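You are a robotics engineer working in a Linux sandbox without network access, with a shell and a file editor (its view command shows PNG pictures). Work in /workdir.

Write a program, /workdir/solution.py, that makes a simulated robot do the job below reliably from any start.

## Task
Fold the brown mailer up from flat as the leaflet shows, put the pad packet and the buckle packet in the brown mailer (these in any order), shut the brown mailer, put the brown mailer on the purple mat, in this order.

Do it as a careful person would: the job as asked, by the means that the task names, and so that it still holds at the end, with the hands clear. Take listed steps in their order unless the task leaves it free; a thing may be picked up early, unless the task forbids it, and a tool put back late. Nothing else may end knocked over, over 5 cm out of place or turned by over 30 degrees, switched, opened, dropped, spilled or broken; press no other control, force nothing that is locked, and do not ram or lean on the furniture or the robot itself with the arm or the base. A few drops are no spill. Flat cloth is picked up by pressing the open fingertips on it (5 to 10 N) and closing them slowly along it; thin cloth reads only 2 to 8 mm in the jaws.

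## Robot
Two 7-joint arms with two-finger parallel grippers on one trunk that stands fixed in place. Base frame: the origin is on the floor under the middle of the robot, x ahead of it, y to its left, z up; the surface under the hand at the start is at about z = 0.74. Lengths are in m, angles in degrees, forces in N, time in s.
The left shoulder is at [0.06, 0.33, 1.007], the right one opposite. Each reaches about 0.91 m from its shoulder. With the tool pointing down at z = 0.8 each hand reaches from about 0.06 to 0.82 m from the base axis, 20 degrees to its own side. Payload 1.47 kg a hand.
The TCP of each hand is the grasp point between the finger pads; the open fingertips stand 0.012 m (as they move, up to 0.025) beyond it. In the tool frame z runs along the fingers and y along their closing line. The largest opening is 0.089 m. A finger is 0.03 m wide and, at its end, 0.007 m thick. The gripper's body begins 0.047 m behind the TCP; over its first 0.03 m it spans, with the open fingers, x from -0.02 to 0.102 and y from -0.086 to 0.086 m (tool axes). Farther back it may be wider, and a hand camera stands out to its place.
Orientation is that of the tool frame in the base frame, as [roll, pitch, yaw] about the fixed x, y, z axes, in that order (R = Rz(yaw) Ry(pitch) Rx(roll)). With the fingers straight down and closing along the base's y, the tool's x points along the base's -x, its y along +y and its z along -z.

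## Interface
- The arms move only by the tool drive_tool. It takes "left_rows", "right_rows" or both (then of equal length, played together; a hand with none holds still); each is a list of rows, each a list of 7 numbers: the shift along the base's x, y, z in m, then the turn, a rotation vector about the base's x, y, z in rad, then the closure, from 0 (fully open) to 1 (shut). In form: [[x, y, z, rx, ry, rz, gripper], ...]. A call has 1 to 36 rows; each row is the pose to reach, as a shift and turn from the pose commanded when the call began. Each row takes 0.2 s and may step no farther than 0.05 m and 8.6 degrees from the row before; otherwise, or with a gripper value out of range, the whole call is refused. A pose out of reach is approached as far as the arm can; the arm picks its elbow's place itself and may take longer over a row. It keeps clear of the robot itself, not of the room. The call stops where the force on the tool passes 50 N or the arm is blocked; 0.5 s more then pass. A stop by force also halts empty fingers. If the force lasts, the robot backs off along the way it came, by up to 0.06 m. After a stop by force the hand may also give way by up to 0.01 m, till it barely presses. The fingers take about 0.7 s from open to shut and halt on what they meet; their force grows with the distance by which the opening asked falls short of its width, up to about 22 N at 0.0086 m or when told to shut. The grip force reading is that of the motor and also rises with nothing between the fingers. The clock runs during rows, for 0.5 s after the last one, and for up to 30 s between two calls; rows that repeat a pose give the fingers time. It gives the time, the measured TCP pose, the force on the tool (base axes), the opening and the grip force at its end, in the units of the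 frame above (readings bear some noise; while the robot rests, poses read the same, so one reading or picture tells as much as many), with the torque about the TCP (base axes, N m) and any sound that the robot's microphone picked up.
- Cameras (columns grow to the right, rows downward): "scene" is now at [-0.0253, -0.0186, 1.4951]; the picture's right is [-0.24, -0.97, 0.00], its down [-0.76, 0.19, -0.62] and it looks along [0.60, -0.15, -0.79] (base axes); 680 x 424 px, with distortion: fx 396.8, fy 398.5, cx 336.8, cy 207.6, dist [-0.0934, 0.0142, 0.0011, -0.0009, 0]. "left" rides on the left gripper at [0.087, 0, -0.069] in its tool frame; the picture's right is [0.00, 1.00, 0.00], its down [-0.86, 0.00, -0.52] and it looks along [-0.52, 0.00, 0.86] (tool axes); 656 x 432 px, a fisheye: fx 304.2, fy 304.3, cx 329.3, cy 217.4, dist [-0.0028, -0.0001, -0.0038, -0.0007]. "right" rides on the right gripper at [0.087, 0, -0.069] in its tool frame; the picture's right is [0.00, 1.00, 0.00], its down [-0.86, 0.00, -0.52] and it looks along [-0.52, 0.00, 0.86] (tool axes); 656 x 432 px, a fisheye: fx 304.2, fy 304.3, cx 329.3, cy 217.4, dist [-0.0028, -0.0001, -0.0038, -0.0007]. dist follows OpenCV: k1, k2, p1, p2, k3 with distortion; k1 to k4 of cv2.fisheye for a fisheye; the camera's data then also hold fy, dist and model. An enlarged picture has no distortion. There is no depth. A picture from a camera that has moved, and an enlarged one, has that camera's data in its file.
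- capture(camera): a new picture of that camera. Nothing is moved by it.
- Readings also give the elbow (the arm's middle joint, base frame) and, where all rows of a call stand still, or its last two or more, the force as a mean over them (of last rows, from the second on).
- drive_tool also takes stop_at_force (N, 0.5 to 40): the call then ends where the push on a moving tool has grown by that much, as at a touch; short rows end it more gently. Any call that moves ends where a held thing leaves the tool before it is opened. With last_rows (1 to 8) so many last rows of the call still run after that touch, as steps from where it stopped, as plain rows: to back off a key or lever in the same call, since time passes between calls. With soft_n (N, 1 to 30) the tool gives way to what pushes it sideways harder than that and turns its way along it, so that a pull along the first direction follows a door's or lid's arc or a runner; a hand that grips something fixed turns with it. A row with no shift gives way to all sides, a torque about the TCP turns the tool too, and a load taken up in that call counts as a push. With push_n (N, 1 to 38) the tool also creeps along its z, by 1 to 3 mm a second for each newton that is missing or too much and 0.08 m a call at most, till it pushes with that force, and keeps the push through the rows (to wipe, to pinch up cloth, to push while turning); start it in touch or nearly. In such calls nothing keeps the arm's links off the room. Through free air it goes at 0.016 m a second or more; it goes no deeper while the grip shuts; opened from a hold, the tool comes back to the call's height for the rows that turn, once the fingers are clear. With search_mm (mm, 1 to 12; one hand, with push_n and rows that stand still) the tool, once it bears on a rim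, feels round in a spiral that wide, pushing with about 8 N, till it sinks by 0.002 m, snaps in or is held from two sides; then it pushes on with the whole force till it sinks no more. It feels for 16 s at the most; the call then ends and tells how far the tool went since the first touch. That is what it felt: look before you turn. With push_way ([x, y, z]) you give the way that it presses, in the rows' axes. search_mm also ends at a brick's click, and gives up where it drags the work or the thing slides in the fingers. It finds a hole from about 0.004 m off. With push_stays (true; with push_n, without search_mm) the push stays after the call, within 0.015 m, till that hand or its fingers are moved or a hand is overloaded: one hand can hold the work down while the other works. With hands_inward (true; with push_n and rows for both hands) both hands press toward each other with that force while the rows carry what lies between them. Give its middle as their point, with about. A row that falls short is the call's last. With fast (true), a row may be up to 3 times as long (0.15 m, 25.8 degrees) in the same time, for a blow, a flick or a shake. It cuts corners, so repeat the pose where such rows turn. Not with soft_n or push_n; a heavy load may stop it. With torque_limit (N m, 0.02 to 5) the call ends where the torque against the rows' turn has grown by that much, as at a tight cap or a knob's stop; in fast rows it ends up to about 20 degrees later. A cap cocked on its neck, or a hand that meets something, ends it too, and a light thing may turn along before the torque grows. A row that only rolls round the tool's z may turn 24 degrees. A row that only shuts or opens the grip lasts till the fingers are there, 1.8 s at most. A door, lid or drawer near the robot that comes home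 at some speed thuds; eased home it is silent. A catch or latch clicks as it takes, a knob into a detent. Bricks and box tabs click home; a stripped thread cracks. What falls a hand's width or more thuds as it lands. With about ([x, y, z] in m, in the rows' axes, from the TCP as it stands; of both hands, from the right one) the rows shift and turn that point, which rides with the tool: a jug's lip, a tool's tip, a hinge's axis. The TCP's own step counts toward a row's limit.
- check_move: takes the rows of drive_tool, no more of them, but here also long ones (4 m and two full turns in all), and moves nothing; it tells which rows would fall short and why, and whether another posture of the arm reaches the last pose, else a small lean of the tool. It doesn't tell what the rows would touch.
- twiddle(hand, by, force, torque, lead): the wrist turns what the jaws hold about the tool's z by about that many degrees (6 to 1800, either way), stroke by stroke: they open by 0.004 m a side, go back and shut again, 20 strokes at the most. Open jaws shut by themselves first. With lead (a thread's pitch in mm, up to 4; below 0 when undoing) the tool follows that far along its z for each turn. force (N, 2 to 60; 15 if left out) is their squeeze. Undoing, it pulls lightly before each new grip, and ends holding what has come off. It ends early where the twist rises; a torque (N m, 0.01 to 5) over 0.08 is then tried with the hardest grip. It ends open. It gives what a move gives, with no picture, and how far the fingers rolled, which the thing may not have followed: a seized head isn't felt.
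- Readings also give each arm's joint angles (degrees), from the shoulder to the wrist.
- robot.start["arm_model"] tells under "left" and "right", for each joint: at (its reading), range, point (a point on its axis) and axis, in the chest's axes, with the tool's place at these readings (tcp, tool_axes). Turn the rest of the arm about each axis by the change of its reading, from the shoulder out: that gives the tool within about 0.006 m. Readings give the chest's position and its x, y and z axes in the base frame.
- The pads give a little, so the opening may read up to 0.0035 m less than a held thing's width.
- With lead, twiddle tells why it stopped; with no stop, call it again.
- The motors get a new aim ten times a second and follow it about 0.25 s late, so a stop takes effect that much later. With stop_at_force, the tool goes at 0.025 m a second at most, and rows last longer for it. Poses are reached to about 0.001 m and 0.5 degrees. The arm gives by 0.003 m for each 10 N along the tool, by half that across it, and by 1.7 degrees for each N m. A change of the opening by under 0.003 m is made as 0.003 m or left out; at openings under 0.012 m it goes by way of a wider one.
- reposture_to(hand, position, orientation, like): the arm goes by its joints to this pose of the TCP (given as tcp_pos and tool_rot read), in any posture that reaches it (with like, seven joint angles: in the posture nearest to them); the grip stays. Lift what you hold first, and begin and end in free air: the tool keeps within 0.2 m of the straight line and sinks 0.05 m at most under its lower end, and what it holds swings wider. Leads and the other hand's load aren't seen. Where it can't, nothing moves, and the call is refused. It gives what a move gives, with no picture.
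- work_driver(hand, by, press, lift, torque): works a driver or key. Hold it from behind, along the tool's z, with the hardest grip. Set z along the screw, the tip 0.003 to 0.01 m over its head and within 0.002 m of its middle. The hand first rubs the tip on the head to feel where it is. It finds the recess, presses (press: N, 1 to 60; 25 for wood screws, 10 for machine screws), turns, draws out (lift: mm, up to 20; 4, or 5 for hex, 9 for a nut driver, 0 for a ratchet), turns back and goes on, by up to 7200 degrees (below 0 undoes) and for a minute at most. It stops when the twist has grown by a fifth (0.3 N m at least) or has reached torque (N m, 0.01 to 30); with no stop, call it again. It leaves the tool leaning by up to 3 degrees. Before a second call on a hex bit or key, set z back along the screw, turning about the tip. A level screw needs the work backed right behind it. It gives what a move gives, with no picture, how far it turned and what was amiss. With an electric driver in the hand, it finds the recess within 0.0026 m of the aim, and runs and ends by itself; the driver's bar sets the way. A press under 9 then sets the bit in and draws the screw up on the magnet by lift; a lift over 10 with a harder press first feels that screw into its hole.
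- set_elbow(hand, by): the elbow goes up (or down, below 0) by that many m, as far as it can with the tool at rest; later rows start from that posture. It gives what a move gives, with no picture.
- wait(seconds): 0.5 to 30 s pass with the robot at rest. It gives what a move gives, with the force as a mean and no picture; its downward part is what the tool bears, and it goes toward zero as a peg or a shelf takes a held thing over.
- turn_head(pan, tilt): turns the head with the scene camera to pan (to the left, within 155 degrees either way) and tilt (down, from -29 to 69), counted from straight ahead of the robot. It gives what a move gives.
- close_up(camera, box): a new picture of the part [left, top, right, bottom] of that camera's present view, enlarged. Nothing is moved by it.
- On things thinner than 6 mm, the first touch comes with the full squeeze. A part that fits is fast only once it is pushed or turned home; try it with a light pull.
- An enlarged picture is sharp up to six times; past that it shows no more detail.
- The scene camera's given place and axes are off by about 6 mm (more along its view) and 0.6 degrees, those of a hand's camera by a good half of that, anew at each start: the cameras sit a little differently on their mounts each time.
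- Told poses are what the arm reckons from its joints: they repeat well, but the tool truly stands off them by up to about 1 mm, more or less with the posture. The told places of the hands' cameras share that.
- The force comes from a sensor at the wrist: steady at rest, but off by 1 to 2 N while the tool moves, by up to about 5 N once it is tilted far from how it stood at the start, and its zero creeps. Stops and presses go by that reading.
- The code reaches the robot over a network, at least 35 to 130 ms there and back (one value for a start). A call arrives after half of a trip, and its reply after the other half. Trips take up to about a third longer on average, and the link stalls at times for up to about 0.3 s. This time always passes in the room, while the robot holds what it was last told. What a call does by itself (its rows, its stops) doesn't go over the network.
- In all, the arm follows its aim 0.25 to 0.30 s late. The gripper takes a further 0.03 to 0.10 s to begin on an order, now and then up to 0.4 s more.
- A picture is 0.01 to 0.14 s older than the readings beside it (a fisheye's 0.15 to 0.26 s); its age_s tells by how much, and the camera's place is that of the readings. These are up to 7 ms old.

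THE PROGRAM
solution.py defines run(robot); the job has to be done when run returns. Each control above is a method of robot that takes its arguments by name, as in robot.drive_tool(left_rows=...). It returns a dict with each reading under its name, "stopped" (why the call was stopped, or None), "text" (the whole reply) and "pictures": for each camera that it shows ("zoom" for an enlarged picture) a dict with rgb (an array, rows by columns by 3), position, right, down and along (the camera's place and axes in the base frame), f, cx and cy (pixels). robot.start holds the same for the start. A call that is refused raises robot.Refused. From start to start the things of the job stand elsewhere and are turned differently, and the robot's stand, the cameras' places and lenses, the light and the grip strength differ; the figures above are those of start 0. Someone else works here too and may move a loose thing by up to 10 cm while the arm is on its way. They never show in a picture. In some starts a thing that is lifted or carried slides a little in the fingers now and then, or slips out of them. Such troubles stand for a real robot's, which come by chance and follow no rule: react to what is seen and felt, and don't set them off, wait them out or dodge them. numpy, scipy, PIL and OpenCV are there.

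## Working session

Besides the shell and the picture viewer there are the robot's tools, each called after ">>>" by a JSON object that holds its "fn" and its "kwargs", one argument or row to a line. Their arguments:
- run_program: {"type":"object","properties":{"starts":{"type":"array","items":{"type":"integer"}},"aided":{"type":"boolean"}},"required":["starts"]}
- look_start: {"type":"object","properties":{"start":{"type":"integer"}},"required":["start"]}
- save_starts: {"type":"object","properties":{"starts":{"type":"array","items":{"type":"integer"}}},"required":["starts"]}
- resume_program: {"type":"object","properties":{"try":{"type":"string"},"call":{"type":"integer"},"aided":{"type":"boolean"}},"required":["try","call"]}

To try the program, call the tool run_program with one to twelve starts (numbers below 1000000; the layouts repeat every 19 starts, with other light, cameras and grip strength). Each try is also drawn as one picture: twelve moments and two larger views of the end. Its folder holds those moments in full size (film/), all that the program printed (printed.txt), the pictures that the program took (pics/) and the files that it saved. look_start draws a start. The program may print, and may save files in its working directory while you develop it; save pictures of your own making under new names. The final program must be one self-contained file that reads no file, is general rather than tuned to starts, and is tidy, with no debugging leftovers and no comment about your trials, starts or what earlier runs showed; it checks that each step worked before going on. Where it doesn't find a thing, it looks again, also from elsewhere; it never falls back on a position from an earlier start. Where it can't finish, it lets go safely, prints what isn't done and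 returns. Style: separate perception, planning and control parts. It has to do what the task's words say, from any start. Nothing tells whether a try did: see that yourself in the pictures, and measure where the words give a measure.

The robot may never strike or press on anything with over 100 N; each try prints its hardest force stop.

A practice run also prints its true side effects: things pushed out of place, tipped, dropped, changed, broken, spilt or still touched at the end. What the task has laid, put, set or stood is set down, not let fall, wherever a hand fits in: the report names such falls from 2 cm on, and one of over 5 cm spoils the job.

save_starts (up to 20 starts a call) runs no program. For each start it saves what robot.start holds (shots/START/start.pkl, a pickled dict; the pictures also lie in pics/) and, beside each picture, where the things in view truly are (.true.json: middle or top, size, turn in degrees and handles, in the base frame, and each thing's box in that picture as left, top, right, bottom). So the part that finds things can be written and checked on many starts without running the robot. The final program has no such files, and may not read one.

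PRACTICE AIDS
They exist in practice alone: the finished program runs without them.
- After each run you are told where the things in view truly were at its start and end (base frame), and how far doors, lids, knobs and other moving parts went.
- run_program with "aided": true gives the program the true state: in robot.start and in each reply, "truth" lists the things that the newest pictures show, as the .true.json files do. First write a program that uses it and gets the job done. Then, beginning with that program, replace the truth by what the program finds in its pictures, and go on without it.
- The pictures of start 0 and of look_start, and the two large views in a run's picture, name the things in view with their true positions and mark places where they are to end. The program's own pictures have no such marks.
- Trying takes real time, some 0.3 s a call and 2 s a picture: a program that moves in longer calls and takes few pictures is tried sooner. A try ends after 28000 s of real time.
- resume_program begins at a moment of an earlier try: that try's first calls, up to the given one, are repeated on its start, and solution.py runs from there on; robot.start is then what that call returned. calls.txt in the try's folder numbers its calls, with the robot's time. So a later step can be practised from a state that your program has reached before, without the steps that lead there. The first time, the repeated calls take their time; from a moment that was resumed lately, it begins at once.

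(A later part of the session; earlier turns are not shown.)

```bash
cd /workdir && cat src/b_perception.py
```

```text
# ================================================================================================
# Perception
# ================================================================================================

CARD_WARMTH = 0.77  # log(red / blue) of the card less that of the table
CLEAR_EDGES = 0.55
MOUNT_SPREAD = {"scene": (6, 6, 10, 0.6, 0.6, 0.6), "left": (4, 4, 5, 0.4, 0.4, 0.4),
                "right": (4, 4, 5, 0.4, 0.4, 0.4)}


def tints(rgb):
    """Warmth and greenness of an image: log ratios that light and shade leave alone."""
    red, green, blue = np.moveaxis(np.log(rgb.astype(np.float32) + 4), -1, 0)
    return red - blue, green - (red + blue) / 2


def packet_colours(warmth, green):
    """Where each packet's colour shows, given tints less those of the table."""
    return {"pad": (warmth < -0.35) & (green < 0.2), "buckle": (green > 0.15) & (warmth > -0.1)}


def sample(image, pixels, outside=0.0):
    return ndimage.map_coordinates(image, [pixels[..., 1], pixels[..., 0]], order=1, cval=outside)


def disc(radius):
    return cv2.getStructuringElement(cv2.MORPH_ELLIPSE, (2 * radius + 1,) * 2)


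def blobs(mask):
    """Connected parts of a mask, largest first."""
    labels, count = ndimage.label(mask)
    areas = np.bincount(labels.ravel(), minlength=count + 1)[1:]
    return [labels == index + 1 for index in np.argsort(-areas)[:20]]


class View:
    """A picture with its camera. `mount` corrects the camera's told place and axes."""

    def __init__(self, picture, camera, mount):
        self.picture, self.camera, self.rgb = picture, camera, picture["rgb"]
        self.told_eye = to_bench(picture["position"])
        self.told_axes = np.array([picture[k] for k in ("right", "down", "along")]) @ BENCH_AXES
        self.warmth, self.green = tints(cv2.GaussianBlur(self.rgb.astype(np.float32), (0, 0), 0.7))
        self.remount(mount)

    def remount(self, mount):
        self.eye = self.told_eye + mount[:3] @ self.told_axes
        self.axes = turn(mount[3:], 1) @ self.told_axes

    def project(self, points):
        lens = self.picture
        x, y, z = np.moveaxis((points - self.eye) @ self.axes.T, -1, 0)
        if lens.get("model") == "fisheye":
            radius = np.hypot(x, y) + 1e-9
            angle = np.minimum(np.arctan2(radius, z), 1.5)
            scale = angle * np.polyval([*lens["dist"][::-1], 1], angle ** 2) / radius
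            u, v = x * scale, y * scale
        else:
            u, v = x / np.maximum(z, 1), y / np.maximum(z, 1)
            if lens.get("dist") is not None:
                k1, k2, p1, p2, k3 = lens["dist"]
                r2 = u * u + v * v
                scale = np.polyval([k3, k2, k1, 1], r2)
                u, v = (u * scale + 2 * p1 * u * v + p2 * (r2 + 2 * u * u),
                        v * scale + 2 * p2 * u * v + p1 * (r2 + 2 * v * v))
        return np.stack([lens["f"] * u + lens["cx"],
                         lens.get("fy", lens["f"]) * v + lens["cy"]], -1)

    def onto_table(self, points):
        """Where the lines of sight through the points meet the table."""
        rays = points - self.eye
        return self.eye - rays * self.eye[2] / rays[..., 2:]

    def colours_at(self, points):
        pixels = self.project(points).astype(np.float32)
        return cv2.remap(self.rgb.astype(np.float32), pixels, None, cv2.INTER_LINEAR)


class CardModel:
    """Points along the panels' edges, and the means to draw and to see through the card."""

    def __init__(self, spacing=5):
        self.outlines = [np.array(panel.outline, float) for panel in PANELS.values()]
        self.labels = np.full((600, 600), -1, np.int16)
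        for index, outline in enumerate(self.outlines):
            cv2.fillPoly(self.labels, [np.int32(np.round(outline + 300))], index)
        rows = []
        for index, outline in enumerate(self.outlines):
            sense = np.sign(cv2.contourArea(np.float32(outline), oriented=True))
            for start, end in zip(outline, np.roll(outline, -1, axis=0)):
                count = max(1, round(np.linalg.norm(end - start) / spacing))
                along = unit(end - start)
                for share in (np.arange(count) + 0.5) / count:
                    rows.append([index, *(start + share * (end - start)), HALF_CARD, *along, 0,
                                 sense * along[1], -sense * along[0], 0])
        rows = np.array(rows)
        self.panel = rows[:, 0].astype(int)
        self.point, self.along, self.outward = rows[:, 1:4], rows[:, 4:7], rows[:, 7:]
        names = list(PANELS)
        parent = np.array([names.index(p.parent) if p.parent else -2 for p in PANELS.values()])
        beside = self.label_at(self.point + 2 * self.outward)
        self.is_cut = (beside < 0) | ((parent[self.panel] != beside)
                                      & (parent[beside] != self.panel))

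    def label_at(self, points):
        cells = np.clip(np.round(points[..., :2] + 300), 0, 599).astype(int)
        return self.labels[cells[..., 1], cells[..., 0]]

    def edges(self, mailer):
        """Edge points on the bench with their tangents, outward ways and panel normals."""
        axes, shift = (part[self.panel] for part in mailer.transforms())
        point, along, outward = (np.einsum("nij,nj->ni", axes, vectors)
                                 for vectors in (self.point, self.along, self.outward))
        return point + shift, along, outward, axes[:, :, 2]

    def silhouette(self, mailer, project, shape):
        mask = np.zeros(shape, np.uint8)
        for outline, axes, shift in zip(self.outlines, *mailer.transforms()):
            flat = np.c_[outline, np.zeros(len(outline))]
            faces = project(np.array([flat, flat + 2 * HALF_CARD * Z]) @ axes.T + shift)
            faces = np.int32(np.round(faces * 16))
            following = np.roll(faces, -1, axis=1)
            rims = np.stack([faces[0], following[0], following[1], faces[1]], 1)
            for polygon in (*faces, *rims):
                cv2.fillPoly(mask, [polygon], 1, shift=4)
        return mask

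    def hidden(self, mailer, points, eye):
        """Which points have some panel between themselves and the eye."""
        covered = np.zeros(len(points), bool)
        for index, (axes, shift) in enumerate(zip(*mailer.transforms())):
            start, ray = (points - shift) @ axes, unit(eye - points) @ axes
            reach = (HALF_CARD - start[:, 2]) / (ray[:, 2] + 1e-9)
            covered |= (reach > 1) & (self.label_at(start + reach[:, None] * ray) == index)
        return covered


CARD = CardModel()


class Plan:
    """The bench seen from above, sorted by colour into table, card, mat and other things."""

    CELL, LOW, HIGH = 2, np.array([-760, 120]), np.array([760, 1100])

    def __init__(self, view):
        self.view = view
        x, y = np.meshgrid(*(np.arange(a, b, self.CELL) for a, b in zip(self.LOW, self.HIGH)))
        self.points = np.stack([x, y, np.zeros_like(x)], -1).astype(float)
        rgb = cv2.GaussianBlur(view.colours_at(self.points), (0, 0), 1)
        self.light = rgb.mean(-1)
        lit = self.light > 20
        warmth, green = tints(rgb)
        middle = (abs(x) < 450) & (abs(y - 580) < 200) & lit
        bluest = middle & (warmth < np.percentile(warmth[middle], 40))
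        self.warmth, self.green = (tint - np.median(tint[bluest]) for tint in (warmth, green))
        self.bare = lit & (abs(self.warmth + 0.05) < 0.25) & (abs(self.green) < 0.1)
        parts = blobs(ndimage.binary_opening(self.bare, disc(3)))
        top = np.any([part for part in parts if (part & middle).sum() > 0.05 * middle.sum()], 0)
        self.corners = np.percentile(self.points[top][:, :2], (0.5, 99.5), axis=0)
        self.table = ((self.points[..., :2] > self.corners[0] + 6)
                      & (self.points[..., :2] < self.corners[1] - 6)).all(-1)
        self.card = self.table & (self.warmth > CARD_WARMTH - 0.2) & (abs(self.green) < 0.15)
        self.pale = self.table & ~self.card & (self.warmth > 0.15) & (abs(self.green) < 0.1)
        purple = self.table & (self.green < -0.18) & (abs(self.warmth - 0.33) < 0.25)
        self.purple = ndimage.binary_opening(ndimage.binary_closing(purple, disc(4)))
        self.leaflet = self._leaflet()
        self.leaflet_points = self.points[self.leaflet]

    def centre_of(self, mask):
        return self.points[mask].mean(0)

    def mat(self):
        """The purple mat's place, or None."""
        for blob in blobs(self.purple)[:2]:
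            centre, size, yaw = cv2.minAreaRect(np.float32(self.points[blob][:, :2]))
            if size[0] < size[1]:
                size, yaw = size[::-1], yaw + 90
            if np.abs(np.subtract(size, MAT_SIZE)).max() < 20:
                return Place(*centre, wrap(yaw, 180))
        return None

    def free_depth(self, left, right):
        """How far ahead the table is clear of the leaflet's stand, between two values of x."""
        x, y, _ = self.leaflet_points.T
        return y[(x > left) & (x < right)].min(initial=self.corners[1, 1])

    def _leaflet(self):
        """The large pale thing that stands at the back of the table."""
        back = self.points[..., 1] > self.corners[1, 1] - 40
        mask = np.zeros_like(back)
        for blob in blobs(ndimage.binary_opening(self.pale, disc(4))):
            if blob.sum() * self.CELL ** 2 > 8000 and (blob & back).any():
                mask |= blob
        return ndimage.binary_fill_holes(mask)

    def packets(self):
        """Rough centres of the packets in sight, by name. Glare can wash a packet's colour out."""
        colours = packet_colours(self.warmth, self.green)
        ground = cv2.medianBlur(np.uint8(np.clip(self.light, 0, 255)), 61)
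        bright = ~self.card & (self.light > 1.2 * ground)
        marks = self.table & (colours["pad"] | colours["buckle"] | bright)
        mat = ndimage.binary_fill_holes(self.purple)
        marks &= ~ndimage.binary_dilation(self.leaflet | mat, disc(4))
        patches = [blob for blob in blobs(ndimage.binary_closing(marks, disc(5)))
                   if 700 < blob.sum() * self.CELL ** 2 < 13000 and self._lies_free(blob)]
        seeds = {}
        for name, colour in colours.items():
            counts = [(patch & colour).sum() for patch in patches]
            if max(counts, default=0) > 12:
                index = np.argmax(counts)
                seeds[name] = index, self.centre_of(patches[index] & colour)
        taken = [index for index, _ in seeds.values()]
        spare = [index for index in range(len(patches)) if index not in taken]
        for name, index in zip([name for name in colours if name not in seeds], spare):
            seeds[name] = index, self.centre_of(patches[index])
        apart = [np.linalg.norm(self.points - seed, axis=-1) for _, seed in seeds.values()]
        return {name: self.centre_of(patches[index] & (distance <= np.min(apart, 0)))
                for (name, (index, _)), distance in zip(seeds.items(), apart)}

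    def _lies_free(self, blob):
        """Whether a patch is compact and has bare table round much of it, unlike part of an arm."""
        grown = ndimage.binary_dilation(blob, disc(4))
        rim = ndimage.binary_dilation(grown, disc(2)) & ~grown
        return (self.bare[rim].mean() > 0.4 and self.table[rim].mean() > 0.75
                and ndimage.binary_erosion(ndimage.binary_fill_holes(blob), disc(4)).any())

    def mailer(self, guess, yaws):
        """The mailer, folded as guessed, wherever and however turned its outline fits best."""
        gain = np.float32(self.card) - self.bare
        reach, best = 150, (-np.inf, None)
        for yaw in yaws:
            trial = Mailer(guess.place._replace(yaw=yaw), guess.folds)
            mask = CARD.silhouette(
                trial, lambda p: (self.view.onto_table(p) - guess.place.origin)[..., :2]
                / self.CELL + reach, (2 * reach + 1,) * 2)
            template = 2 * np.float32(mask) - cv2.dilate(mask, disc(10))
            score = cv2.filter2D(gain, -1, template, borderType=cv2.BORDER_CONSTANT)
            if score.max() > best[0]:
                x, y, _ = self.points.reshape(-1, 3)[score.argmax()]
                best = score.max(), Mailer(Place(x, y, yaw), guess.folds)
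        return best[1]


def match_outline(view, mailer, reach):
    """Pair points of the expected silhouette with card-to-table edges within `reach` pixels.

    Gives the edge points' numbers, the face of the card that each is on, the edges' normals and
    pixels, and how many points were looked for.
    """
    fine = 3
    height, width = view.warmth.shape
    mask = CARD.silhouette(mailer, lambda p: view.project(p) * fine, (height * fine, width * fine))
    point, along, _, normal = CARD.edges(mailer)
    middle = view.project(point)
    tangent = unit(view.project(point + along) - middle + 1e-9)
    lift = view.project(point + HALF_CARD * normal) - middle
    number = np.tile(np.arange(len(point)), 2)
    tangent = np.r_[tangent, -tangent]
    across = tangent[:, ::-1] * (1, -1)
    face = np.sign((lift[number] * across).sum(1))
    pixel = middle[number] + face[:, None] * lift[number]
    probes = sample(mask, (pixel + np.reshape([-4, 1.2, 5], (3, 1, 1)) * across) * fine)
    keep = (probes[0] == 1) & (probes[1:] == 0).all(0)
    keep &= ((pixel > reach + 6) & (pixel < np.array([width, height]) - reach - 6)).all(1)
    number, face, pixel, across, tangent = (a[keep] for a in (number, face, pixel, across, tangent))

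    offsets = np.arange(-reach - 5, reach + 6)
    lines = pixel[:, None] + offsets[:, None] * across[:, None]
    profile = np.mean([sample(view.warmth, lines + k * tangent[:, None]) for k in (-2, 0, 2)], 0)
    fall = -ndimage.gaussian_filter1d(profile, 1, order=1)
    rows, peak = np.arange(len(pixel)), fall[:, 5:-5].argmax(1) + 5
    before, top, after = (fall[rows, peak + k] for k in (-1, 0, 1))
    shift = offsets[peak] + (after - before) / np.maximum(2 * (2 * top - before - after), 1e-6)
    step = np.mean([profile[rows, peak - k] - profile[rows, peak + k] for k in (3, 4, 5)], 0)
    found = (step > 0.75 * CARD_WARMTH) & (top >= np.maximum(before, after))
    pixel = pixel + shift[:, None] * across
    return (number[found], face[found], across[found], pixel[found]), len(found)


def outline_errors(view, edges, match):
    point, _, _, normal = edges
    number, face, across, pixel = match
    on_face = point[number] + HALF_CARD * face[:, None] * normal[number]
    return ((view.project(on_face) - pixel) * across).sum(1)


def fit_mailer(views, guess, slack, mounts=None, reaches=(12, 6, 3)):
    """Fit the mailer's place and folds to its silhouette in the views.

    `slack` tells how far each crease may stray from the guess. Camera `mounts`, if given, are
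    fitted too and updated. Gives the mailer and the share of its outline that was seen.
    """
    names, cameras = list(slack), list(mounts or ())
    prior = np.r_[guess.place, [guess.folds.get(n, 0) for n in names], np.zeros(6 * len(cameras))]
    spread = np.concatenate([(20, 20, 10), list(slack.values()), *map(MOUNT_SPREAD.get, cameras)])
    first_mount = 3 + len(names)
    values = np.concatenate([prior[:first_mount], *(mounts[camera] for camera in cameras)])

    def unpack(values):
        for camera, mount in zip(cameras, values[first_mount:].reshape(-1, 6)):
            mounts[camera] = mount.copy()
        for view in views if cameras else ():
            view.remount(mounts[view.camera])
        return Mailer(Place(*values[:3]), {**guess.folds, **dict(zip(names, values[3:]))})

    def errors(values):
        edges = CARD.edges(unpack(values))
        return np.concatenate([outline_errors(v, edges, m) for v, m in zip(views, matches)])

    def costs(values, tolerance):
        ratio = errors(values) / tolerance
        return np.r_[0.6 * tolerance * np.sign(ratio) * np.sqrt(np.log1p(ratio ** 2)),
                     (values - prior) / spread]

    for reach in reaches:
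        mailer = unpack(values)
        matches, sought = zip(*(match_outline(view, mailer, reach) for view in views))
        values = least_squares(costs, values, args=(reach / 3,), x_scale=spread, max_nfev=8).x
    seen = np.sum(np.abs(errors(values)) < 1.5) / max(sum(sought), 1)
    return unpack(values), seen


def fit_packet(view, name, near, reach=30):
    """Fit the edges of a packet that lies level near a point. Gives its place and their clarity."""
    length, width, height = PACKET_SIZE[name]
    half = reach + length // 2 + height + 4
    u, v = np.meshgrid(*[np.arange(-half, half + 1.0)] * 2)
    patch = np.stack([u, v, np.full_like(u, height)], -1)

    def best_at(yaw):
        frame = Place(near[0], near[1], yaw)
        eye = frame.inward(view.eye)
        image = cv2.GaussianBlur(np.log(view.colours_at(frame.outward(patch)) + 10), (0, 0), 1)
        lines = []
        for axis, apart, run in ((0, width, length), (1, length, width)):
            slope = ndimage.uniform_filter1d(np.gradient(image, axis=axis), 5, axis=1 - axis)
            edge = np.tanh(np.linalg.norm(slope, axis=-1) / 0.12)
            line = ndimage.uniform_filter1d(edge, run - 2, axis=1 - axis)
            for way in (1, -1):
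                flank = max(0, (way * eye[1 - axis] - apart / 2) * height / eye[2])
                lines += [np.roll(line, -round(way * (apart / 2 + extra) + 0.1), axis)
                          for extra in (0, flank)]
        score = np.prod(lines, 0).clip(0) ** (1 / len(lines)) * (np.hypot(u, v) <= reach)
        x, y, _ = frame.outward(patch.reshape(-1, 3)[score.argmax()])
        return score.max(), Place(x, y, wrap(yaw, 180))

    rough = max(map(best_at, range(0, 180, 5)))[1]
    score, place = max(best_at(rough.yaw + change) for change in range(-3, 4))
    return place, score


class Evidence:
    """Weighs shapes of the mailer against a view, by its silhouette and its dark cut edges."""

    def __init__(self, view, mailer, leaflet=()):
        self.view = view
        inside = self._silhouette(mailer)
        around = (cv2.dilate(inside, disc(45)) > inside) & (view.rgb.max(-1) > 70)
        table = around & (view.warmth <= np.median(view.warmth[around]))
        warmth, green = (tint - np.median(tint[table]) for tint in (view.warmth, view.green))
        self.colours = {name: ndimage.binary_opening(mask, disc(2))
                        for name, mask in packet_colours(warmth, green).items()}
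        self.card = warmth > CARD_WARMTH - 0.15
        self.bare = (warmth < 0.15) & ~ndimage.binary_dilation(self.colours["pad"], disc(8))
        light = cv2.GaussianBlur(np.log(view.rgb.astype(np.float32).mean(-1) + 4), (0, 0), 0.7)
        self.paper = (self._hull(leaflet) > 0) & (warmth < CARD_WARMTH - 0.25)
        self.paper &= light > np.median(light[table])
        dark = cv2.morphologyEx(light, cv2.MORPH_BLACKHAT, disc(4))
        self.dashes = cv2.GaussianBlur(np.minimum(dark, 0.5), (0, 0), 1.5)

    def _silhouette(self, mailer):
        return CARD.silhouette(mailer, self.view.project, self.view.warmth.shape)

    def _hull(self, points):
        mask = np.zeros(self.view.warmth.shape, np.uint8)
        if len(points):
            cv2.fillConvexPoly(mask, cv2.convexHull(np.int32(self.view.project(points))), 1)
        return mask

    def misfit(self, mailer):
        """The share of the silhouette that shows table, or that card spills over."""
        inside = self._silhouette(mailer)
        around = cv2.dilate(inside, disc(15)) > inside
        return (self.bare[inside > 0].sum() + self.card[around].sum()) / max(inside.sum(), 1)

    def overlap(self, mailer):
        """The card in the silhouette less all else in it, in pixels."""
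        return (2 * self.card[self._silhouette(mailer) > 0].astype(int) - 1).sum()

    def score(self, mailer):
        inside = self._silhouette(mailer) > 0
        point, along, outward, _ = CARD.edges(mailer)
        facing = CARD.is_cut & ((outward * unit(self.view.eye - point)).sum(1) > 0.3)
        facing[facing] = ~CARD.hidden(mailer, (point + 2 * outward)[facing], self.view.eye)
        dashes = np.mean([sample(self.dashes, self.view.project((point + k * along)[facing]))
                          for k in (-1.7, 0, 1.7)], 0)
        covered = int(self.card[inside].sum()) - int((self.bare | self.paper)[inside].sum())
        return covered / 400 + (dashes - 0.08).sum()

    def holds(self, mailer, name):
        """Whether a packet shows in the tray's opening, and next to none of it on the rim."""
        opening = self._hull(mailer.place.outward([(x, y, 58) for x, y in PANELS["floor"].outline]))
        inside, beside = (self.colours[name][part].sum()
                          for part in (opening > 0, cv2.dilate(opening, disc(12)) > opening))
        return inside > max(0.005 * opening.sum(), 10 * beside)


class Eyes:
    """Takes the pictures and keeps track of the mailer and of the cameras' true mounts."""

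    HEAD_POSES = ((0, 52), (20, 58), (-20, 58), (0, 44))

    def __init__(self, robot):
        self.robot = robot
        self.mounts = {camera: np.zeros(6) for camera in MOUNT_SPREAD}
        self.mailer = Mailer(USUAL_PLACE, dict.fromkeys(list(PANELS)[1:], 0))
        self.plan = self.evidence = None

    def view(self, camera):
        picture = self.robot.capture(camera=camera)["pictures"][camera]
        return View(picture, camera, self.mounts[camera])

    def zoom(self, points, margin=45):
        """An enlarged scene view of the points."""
        scene = self.plan.view
        pixels = scene.project(np.concatenate([points + margin * way for way in (X, -X, Y, -Y)]))
        size = np.array(scene.rgb.shape[1::-1])
        half = size / 2 * min(1, (np.ptp(pixels, axis=0) / size).max())
        middle = np.clip((pixels.min(0) + pixels.max(0)) / 2, half, size - half)
        box = np.r_[middle - half, middle + half].round().astype(int).tolist()
        picture = self.robot.close_up(camera="scene", box=box)["pictures"]["zoom"]
        return View(picture, "scene", self.mounts["scene"])

    def survey(self):
        self.plan = Plan(self.view("scene"))
        return self.plan

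    def search(self, finder):
        """Apply a finder to the bench's plan, turning the head until it gives something."""
        found = finder(self.survey())
        if found is None:
            for pan, tilt in self.HEAD_POSES[1:]:
                self.robot.turn_head(pan=pan, tilt=tilt)
                found = finder(self.survey())
                if found is not None:
                    break
            self.face_bench()
            self.survey()
        return found

    def face_bench(self):
        pan, tilt = self.HEAD_POSES[0]
        self.robot.turn_head(pan=pan, tilt=tilt)

    def _slack(self):
        return {name: 1 if abs(angle) < 5 else 15 if "ear" in name else 4
                for name, angle in self.mailer.folds.items()}

    def find_mailer(self, plan):
        """Look for the mailer all over the bench. Gives its place, or None.

        Once its lid is down it looks the same from behind, so it is then taken not to have turned.
        """
        most = 78 if self.mailer.folds.get("lid", 0) > 20 else 180
        rough = plan.mailer(self.mailer, wrap(self.mailer.place.yaw + np.arange(-most, most, 6)))
        rough = plan.mailer(rough, rough.place.yaw + np.arange(-8, 9, 2))
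        fitted, _ = fit_mailer([plan.view], rough, self._slack(), reaches=(5, 3))
        if Evidence(plan.view, fitted).misfit(fitted) > 0.3:
            return None
        self.mailer = Mailer(fitted.place, self.mailer.folds)
        return fitted.place

    def find_packet(self, plan, name):
        """A packet's place, or None."""
        near = plan.packets().get(name)
        if near is None:
            return None
        place, clarity = fit_packet(self.zoom(near[None], margin=90), name, near)
        return place if clarity > CLEAR_EDGES - 0.1 else None

    def inspect(self):
        """Take a close look at where the mailer is thought to be."""
        corners = [(x, y, 0) for x in (-170, 170) for y in (-80, 150)]
        points = np.r_[CARD.edges(self.mailer)[0], self.mailer.place.outward(corners)]
        self.evidence = Evidence(self.zoom(points), self.mailer, self.plan.leaflet_points)

    def track(self):
        """Refine the mailer's place from the last close look. Tells whether it was there."""
        fitted, seen = fit_mailer([self.evidence.view], self.mailer, self._slack())
        if seen < 0.2 or self.evidence.misfit(fitted) > 0.12:
            return False
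        self.mailer = Mailer(fitted.place, self.mailer.folds)
        return True

    def assume(self, folds):
        self.mailer = self.mailer.folded(folds)

    def read(self, options):
        """Choose among named sets of folds by the last close look."""
        choice = max(options, key=lambda key: self.evidence.score(self.mailer.folded(options[key])))
        self.assume(options[choice])
        return choice

    def read_fold(self, name, low, high, step):
        return self.read({angle: {name: angle} for angle in range(low, high + 1, step)})

    def read_lid(self, camera):
        """The lid's angle, from the mailer's outline in a side view."""
        look = Evidence(self.view(camera), self.mailer)
        options = [{"lid": lid, "tuck": tuck} for tuck, lowest in ((88, 90), (50, 81))
                   for lid in range(lowest, 20, -3)]
        self.assume(max(options, key=lambda folds: look.overlap(self.mailer.folded(folds))))
        return self.mailer.folds["lid"]

    def calibrate(self, hand_views):
        """Find how the cameras truly sit, from their views of the flat blank."""
        self.inspect()
        mounts = dict(self.mounts)
        fitted, seen = fit_mailer([self.evidence.view, *hand_views], self.mailer, {}, mounts,
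                                  reaches=(30, 16, 8, 4, 3))
        if seen > 0.4:
            self.mailer, self.mounts = fitted, mounts
        return seen > 0.4
```

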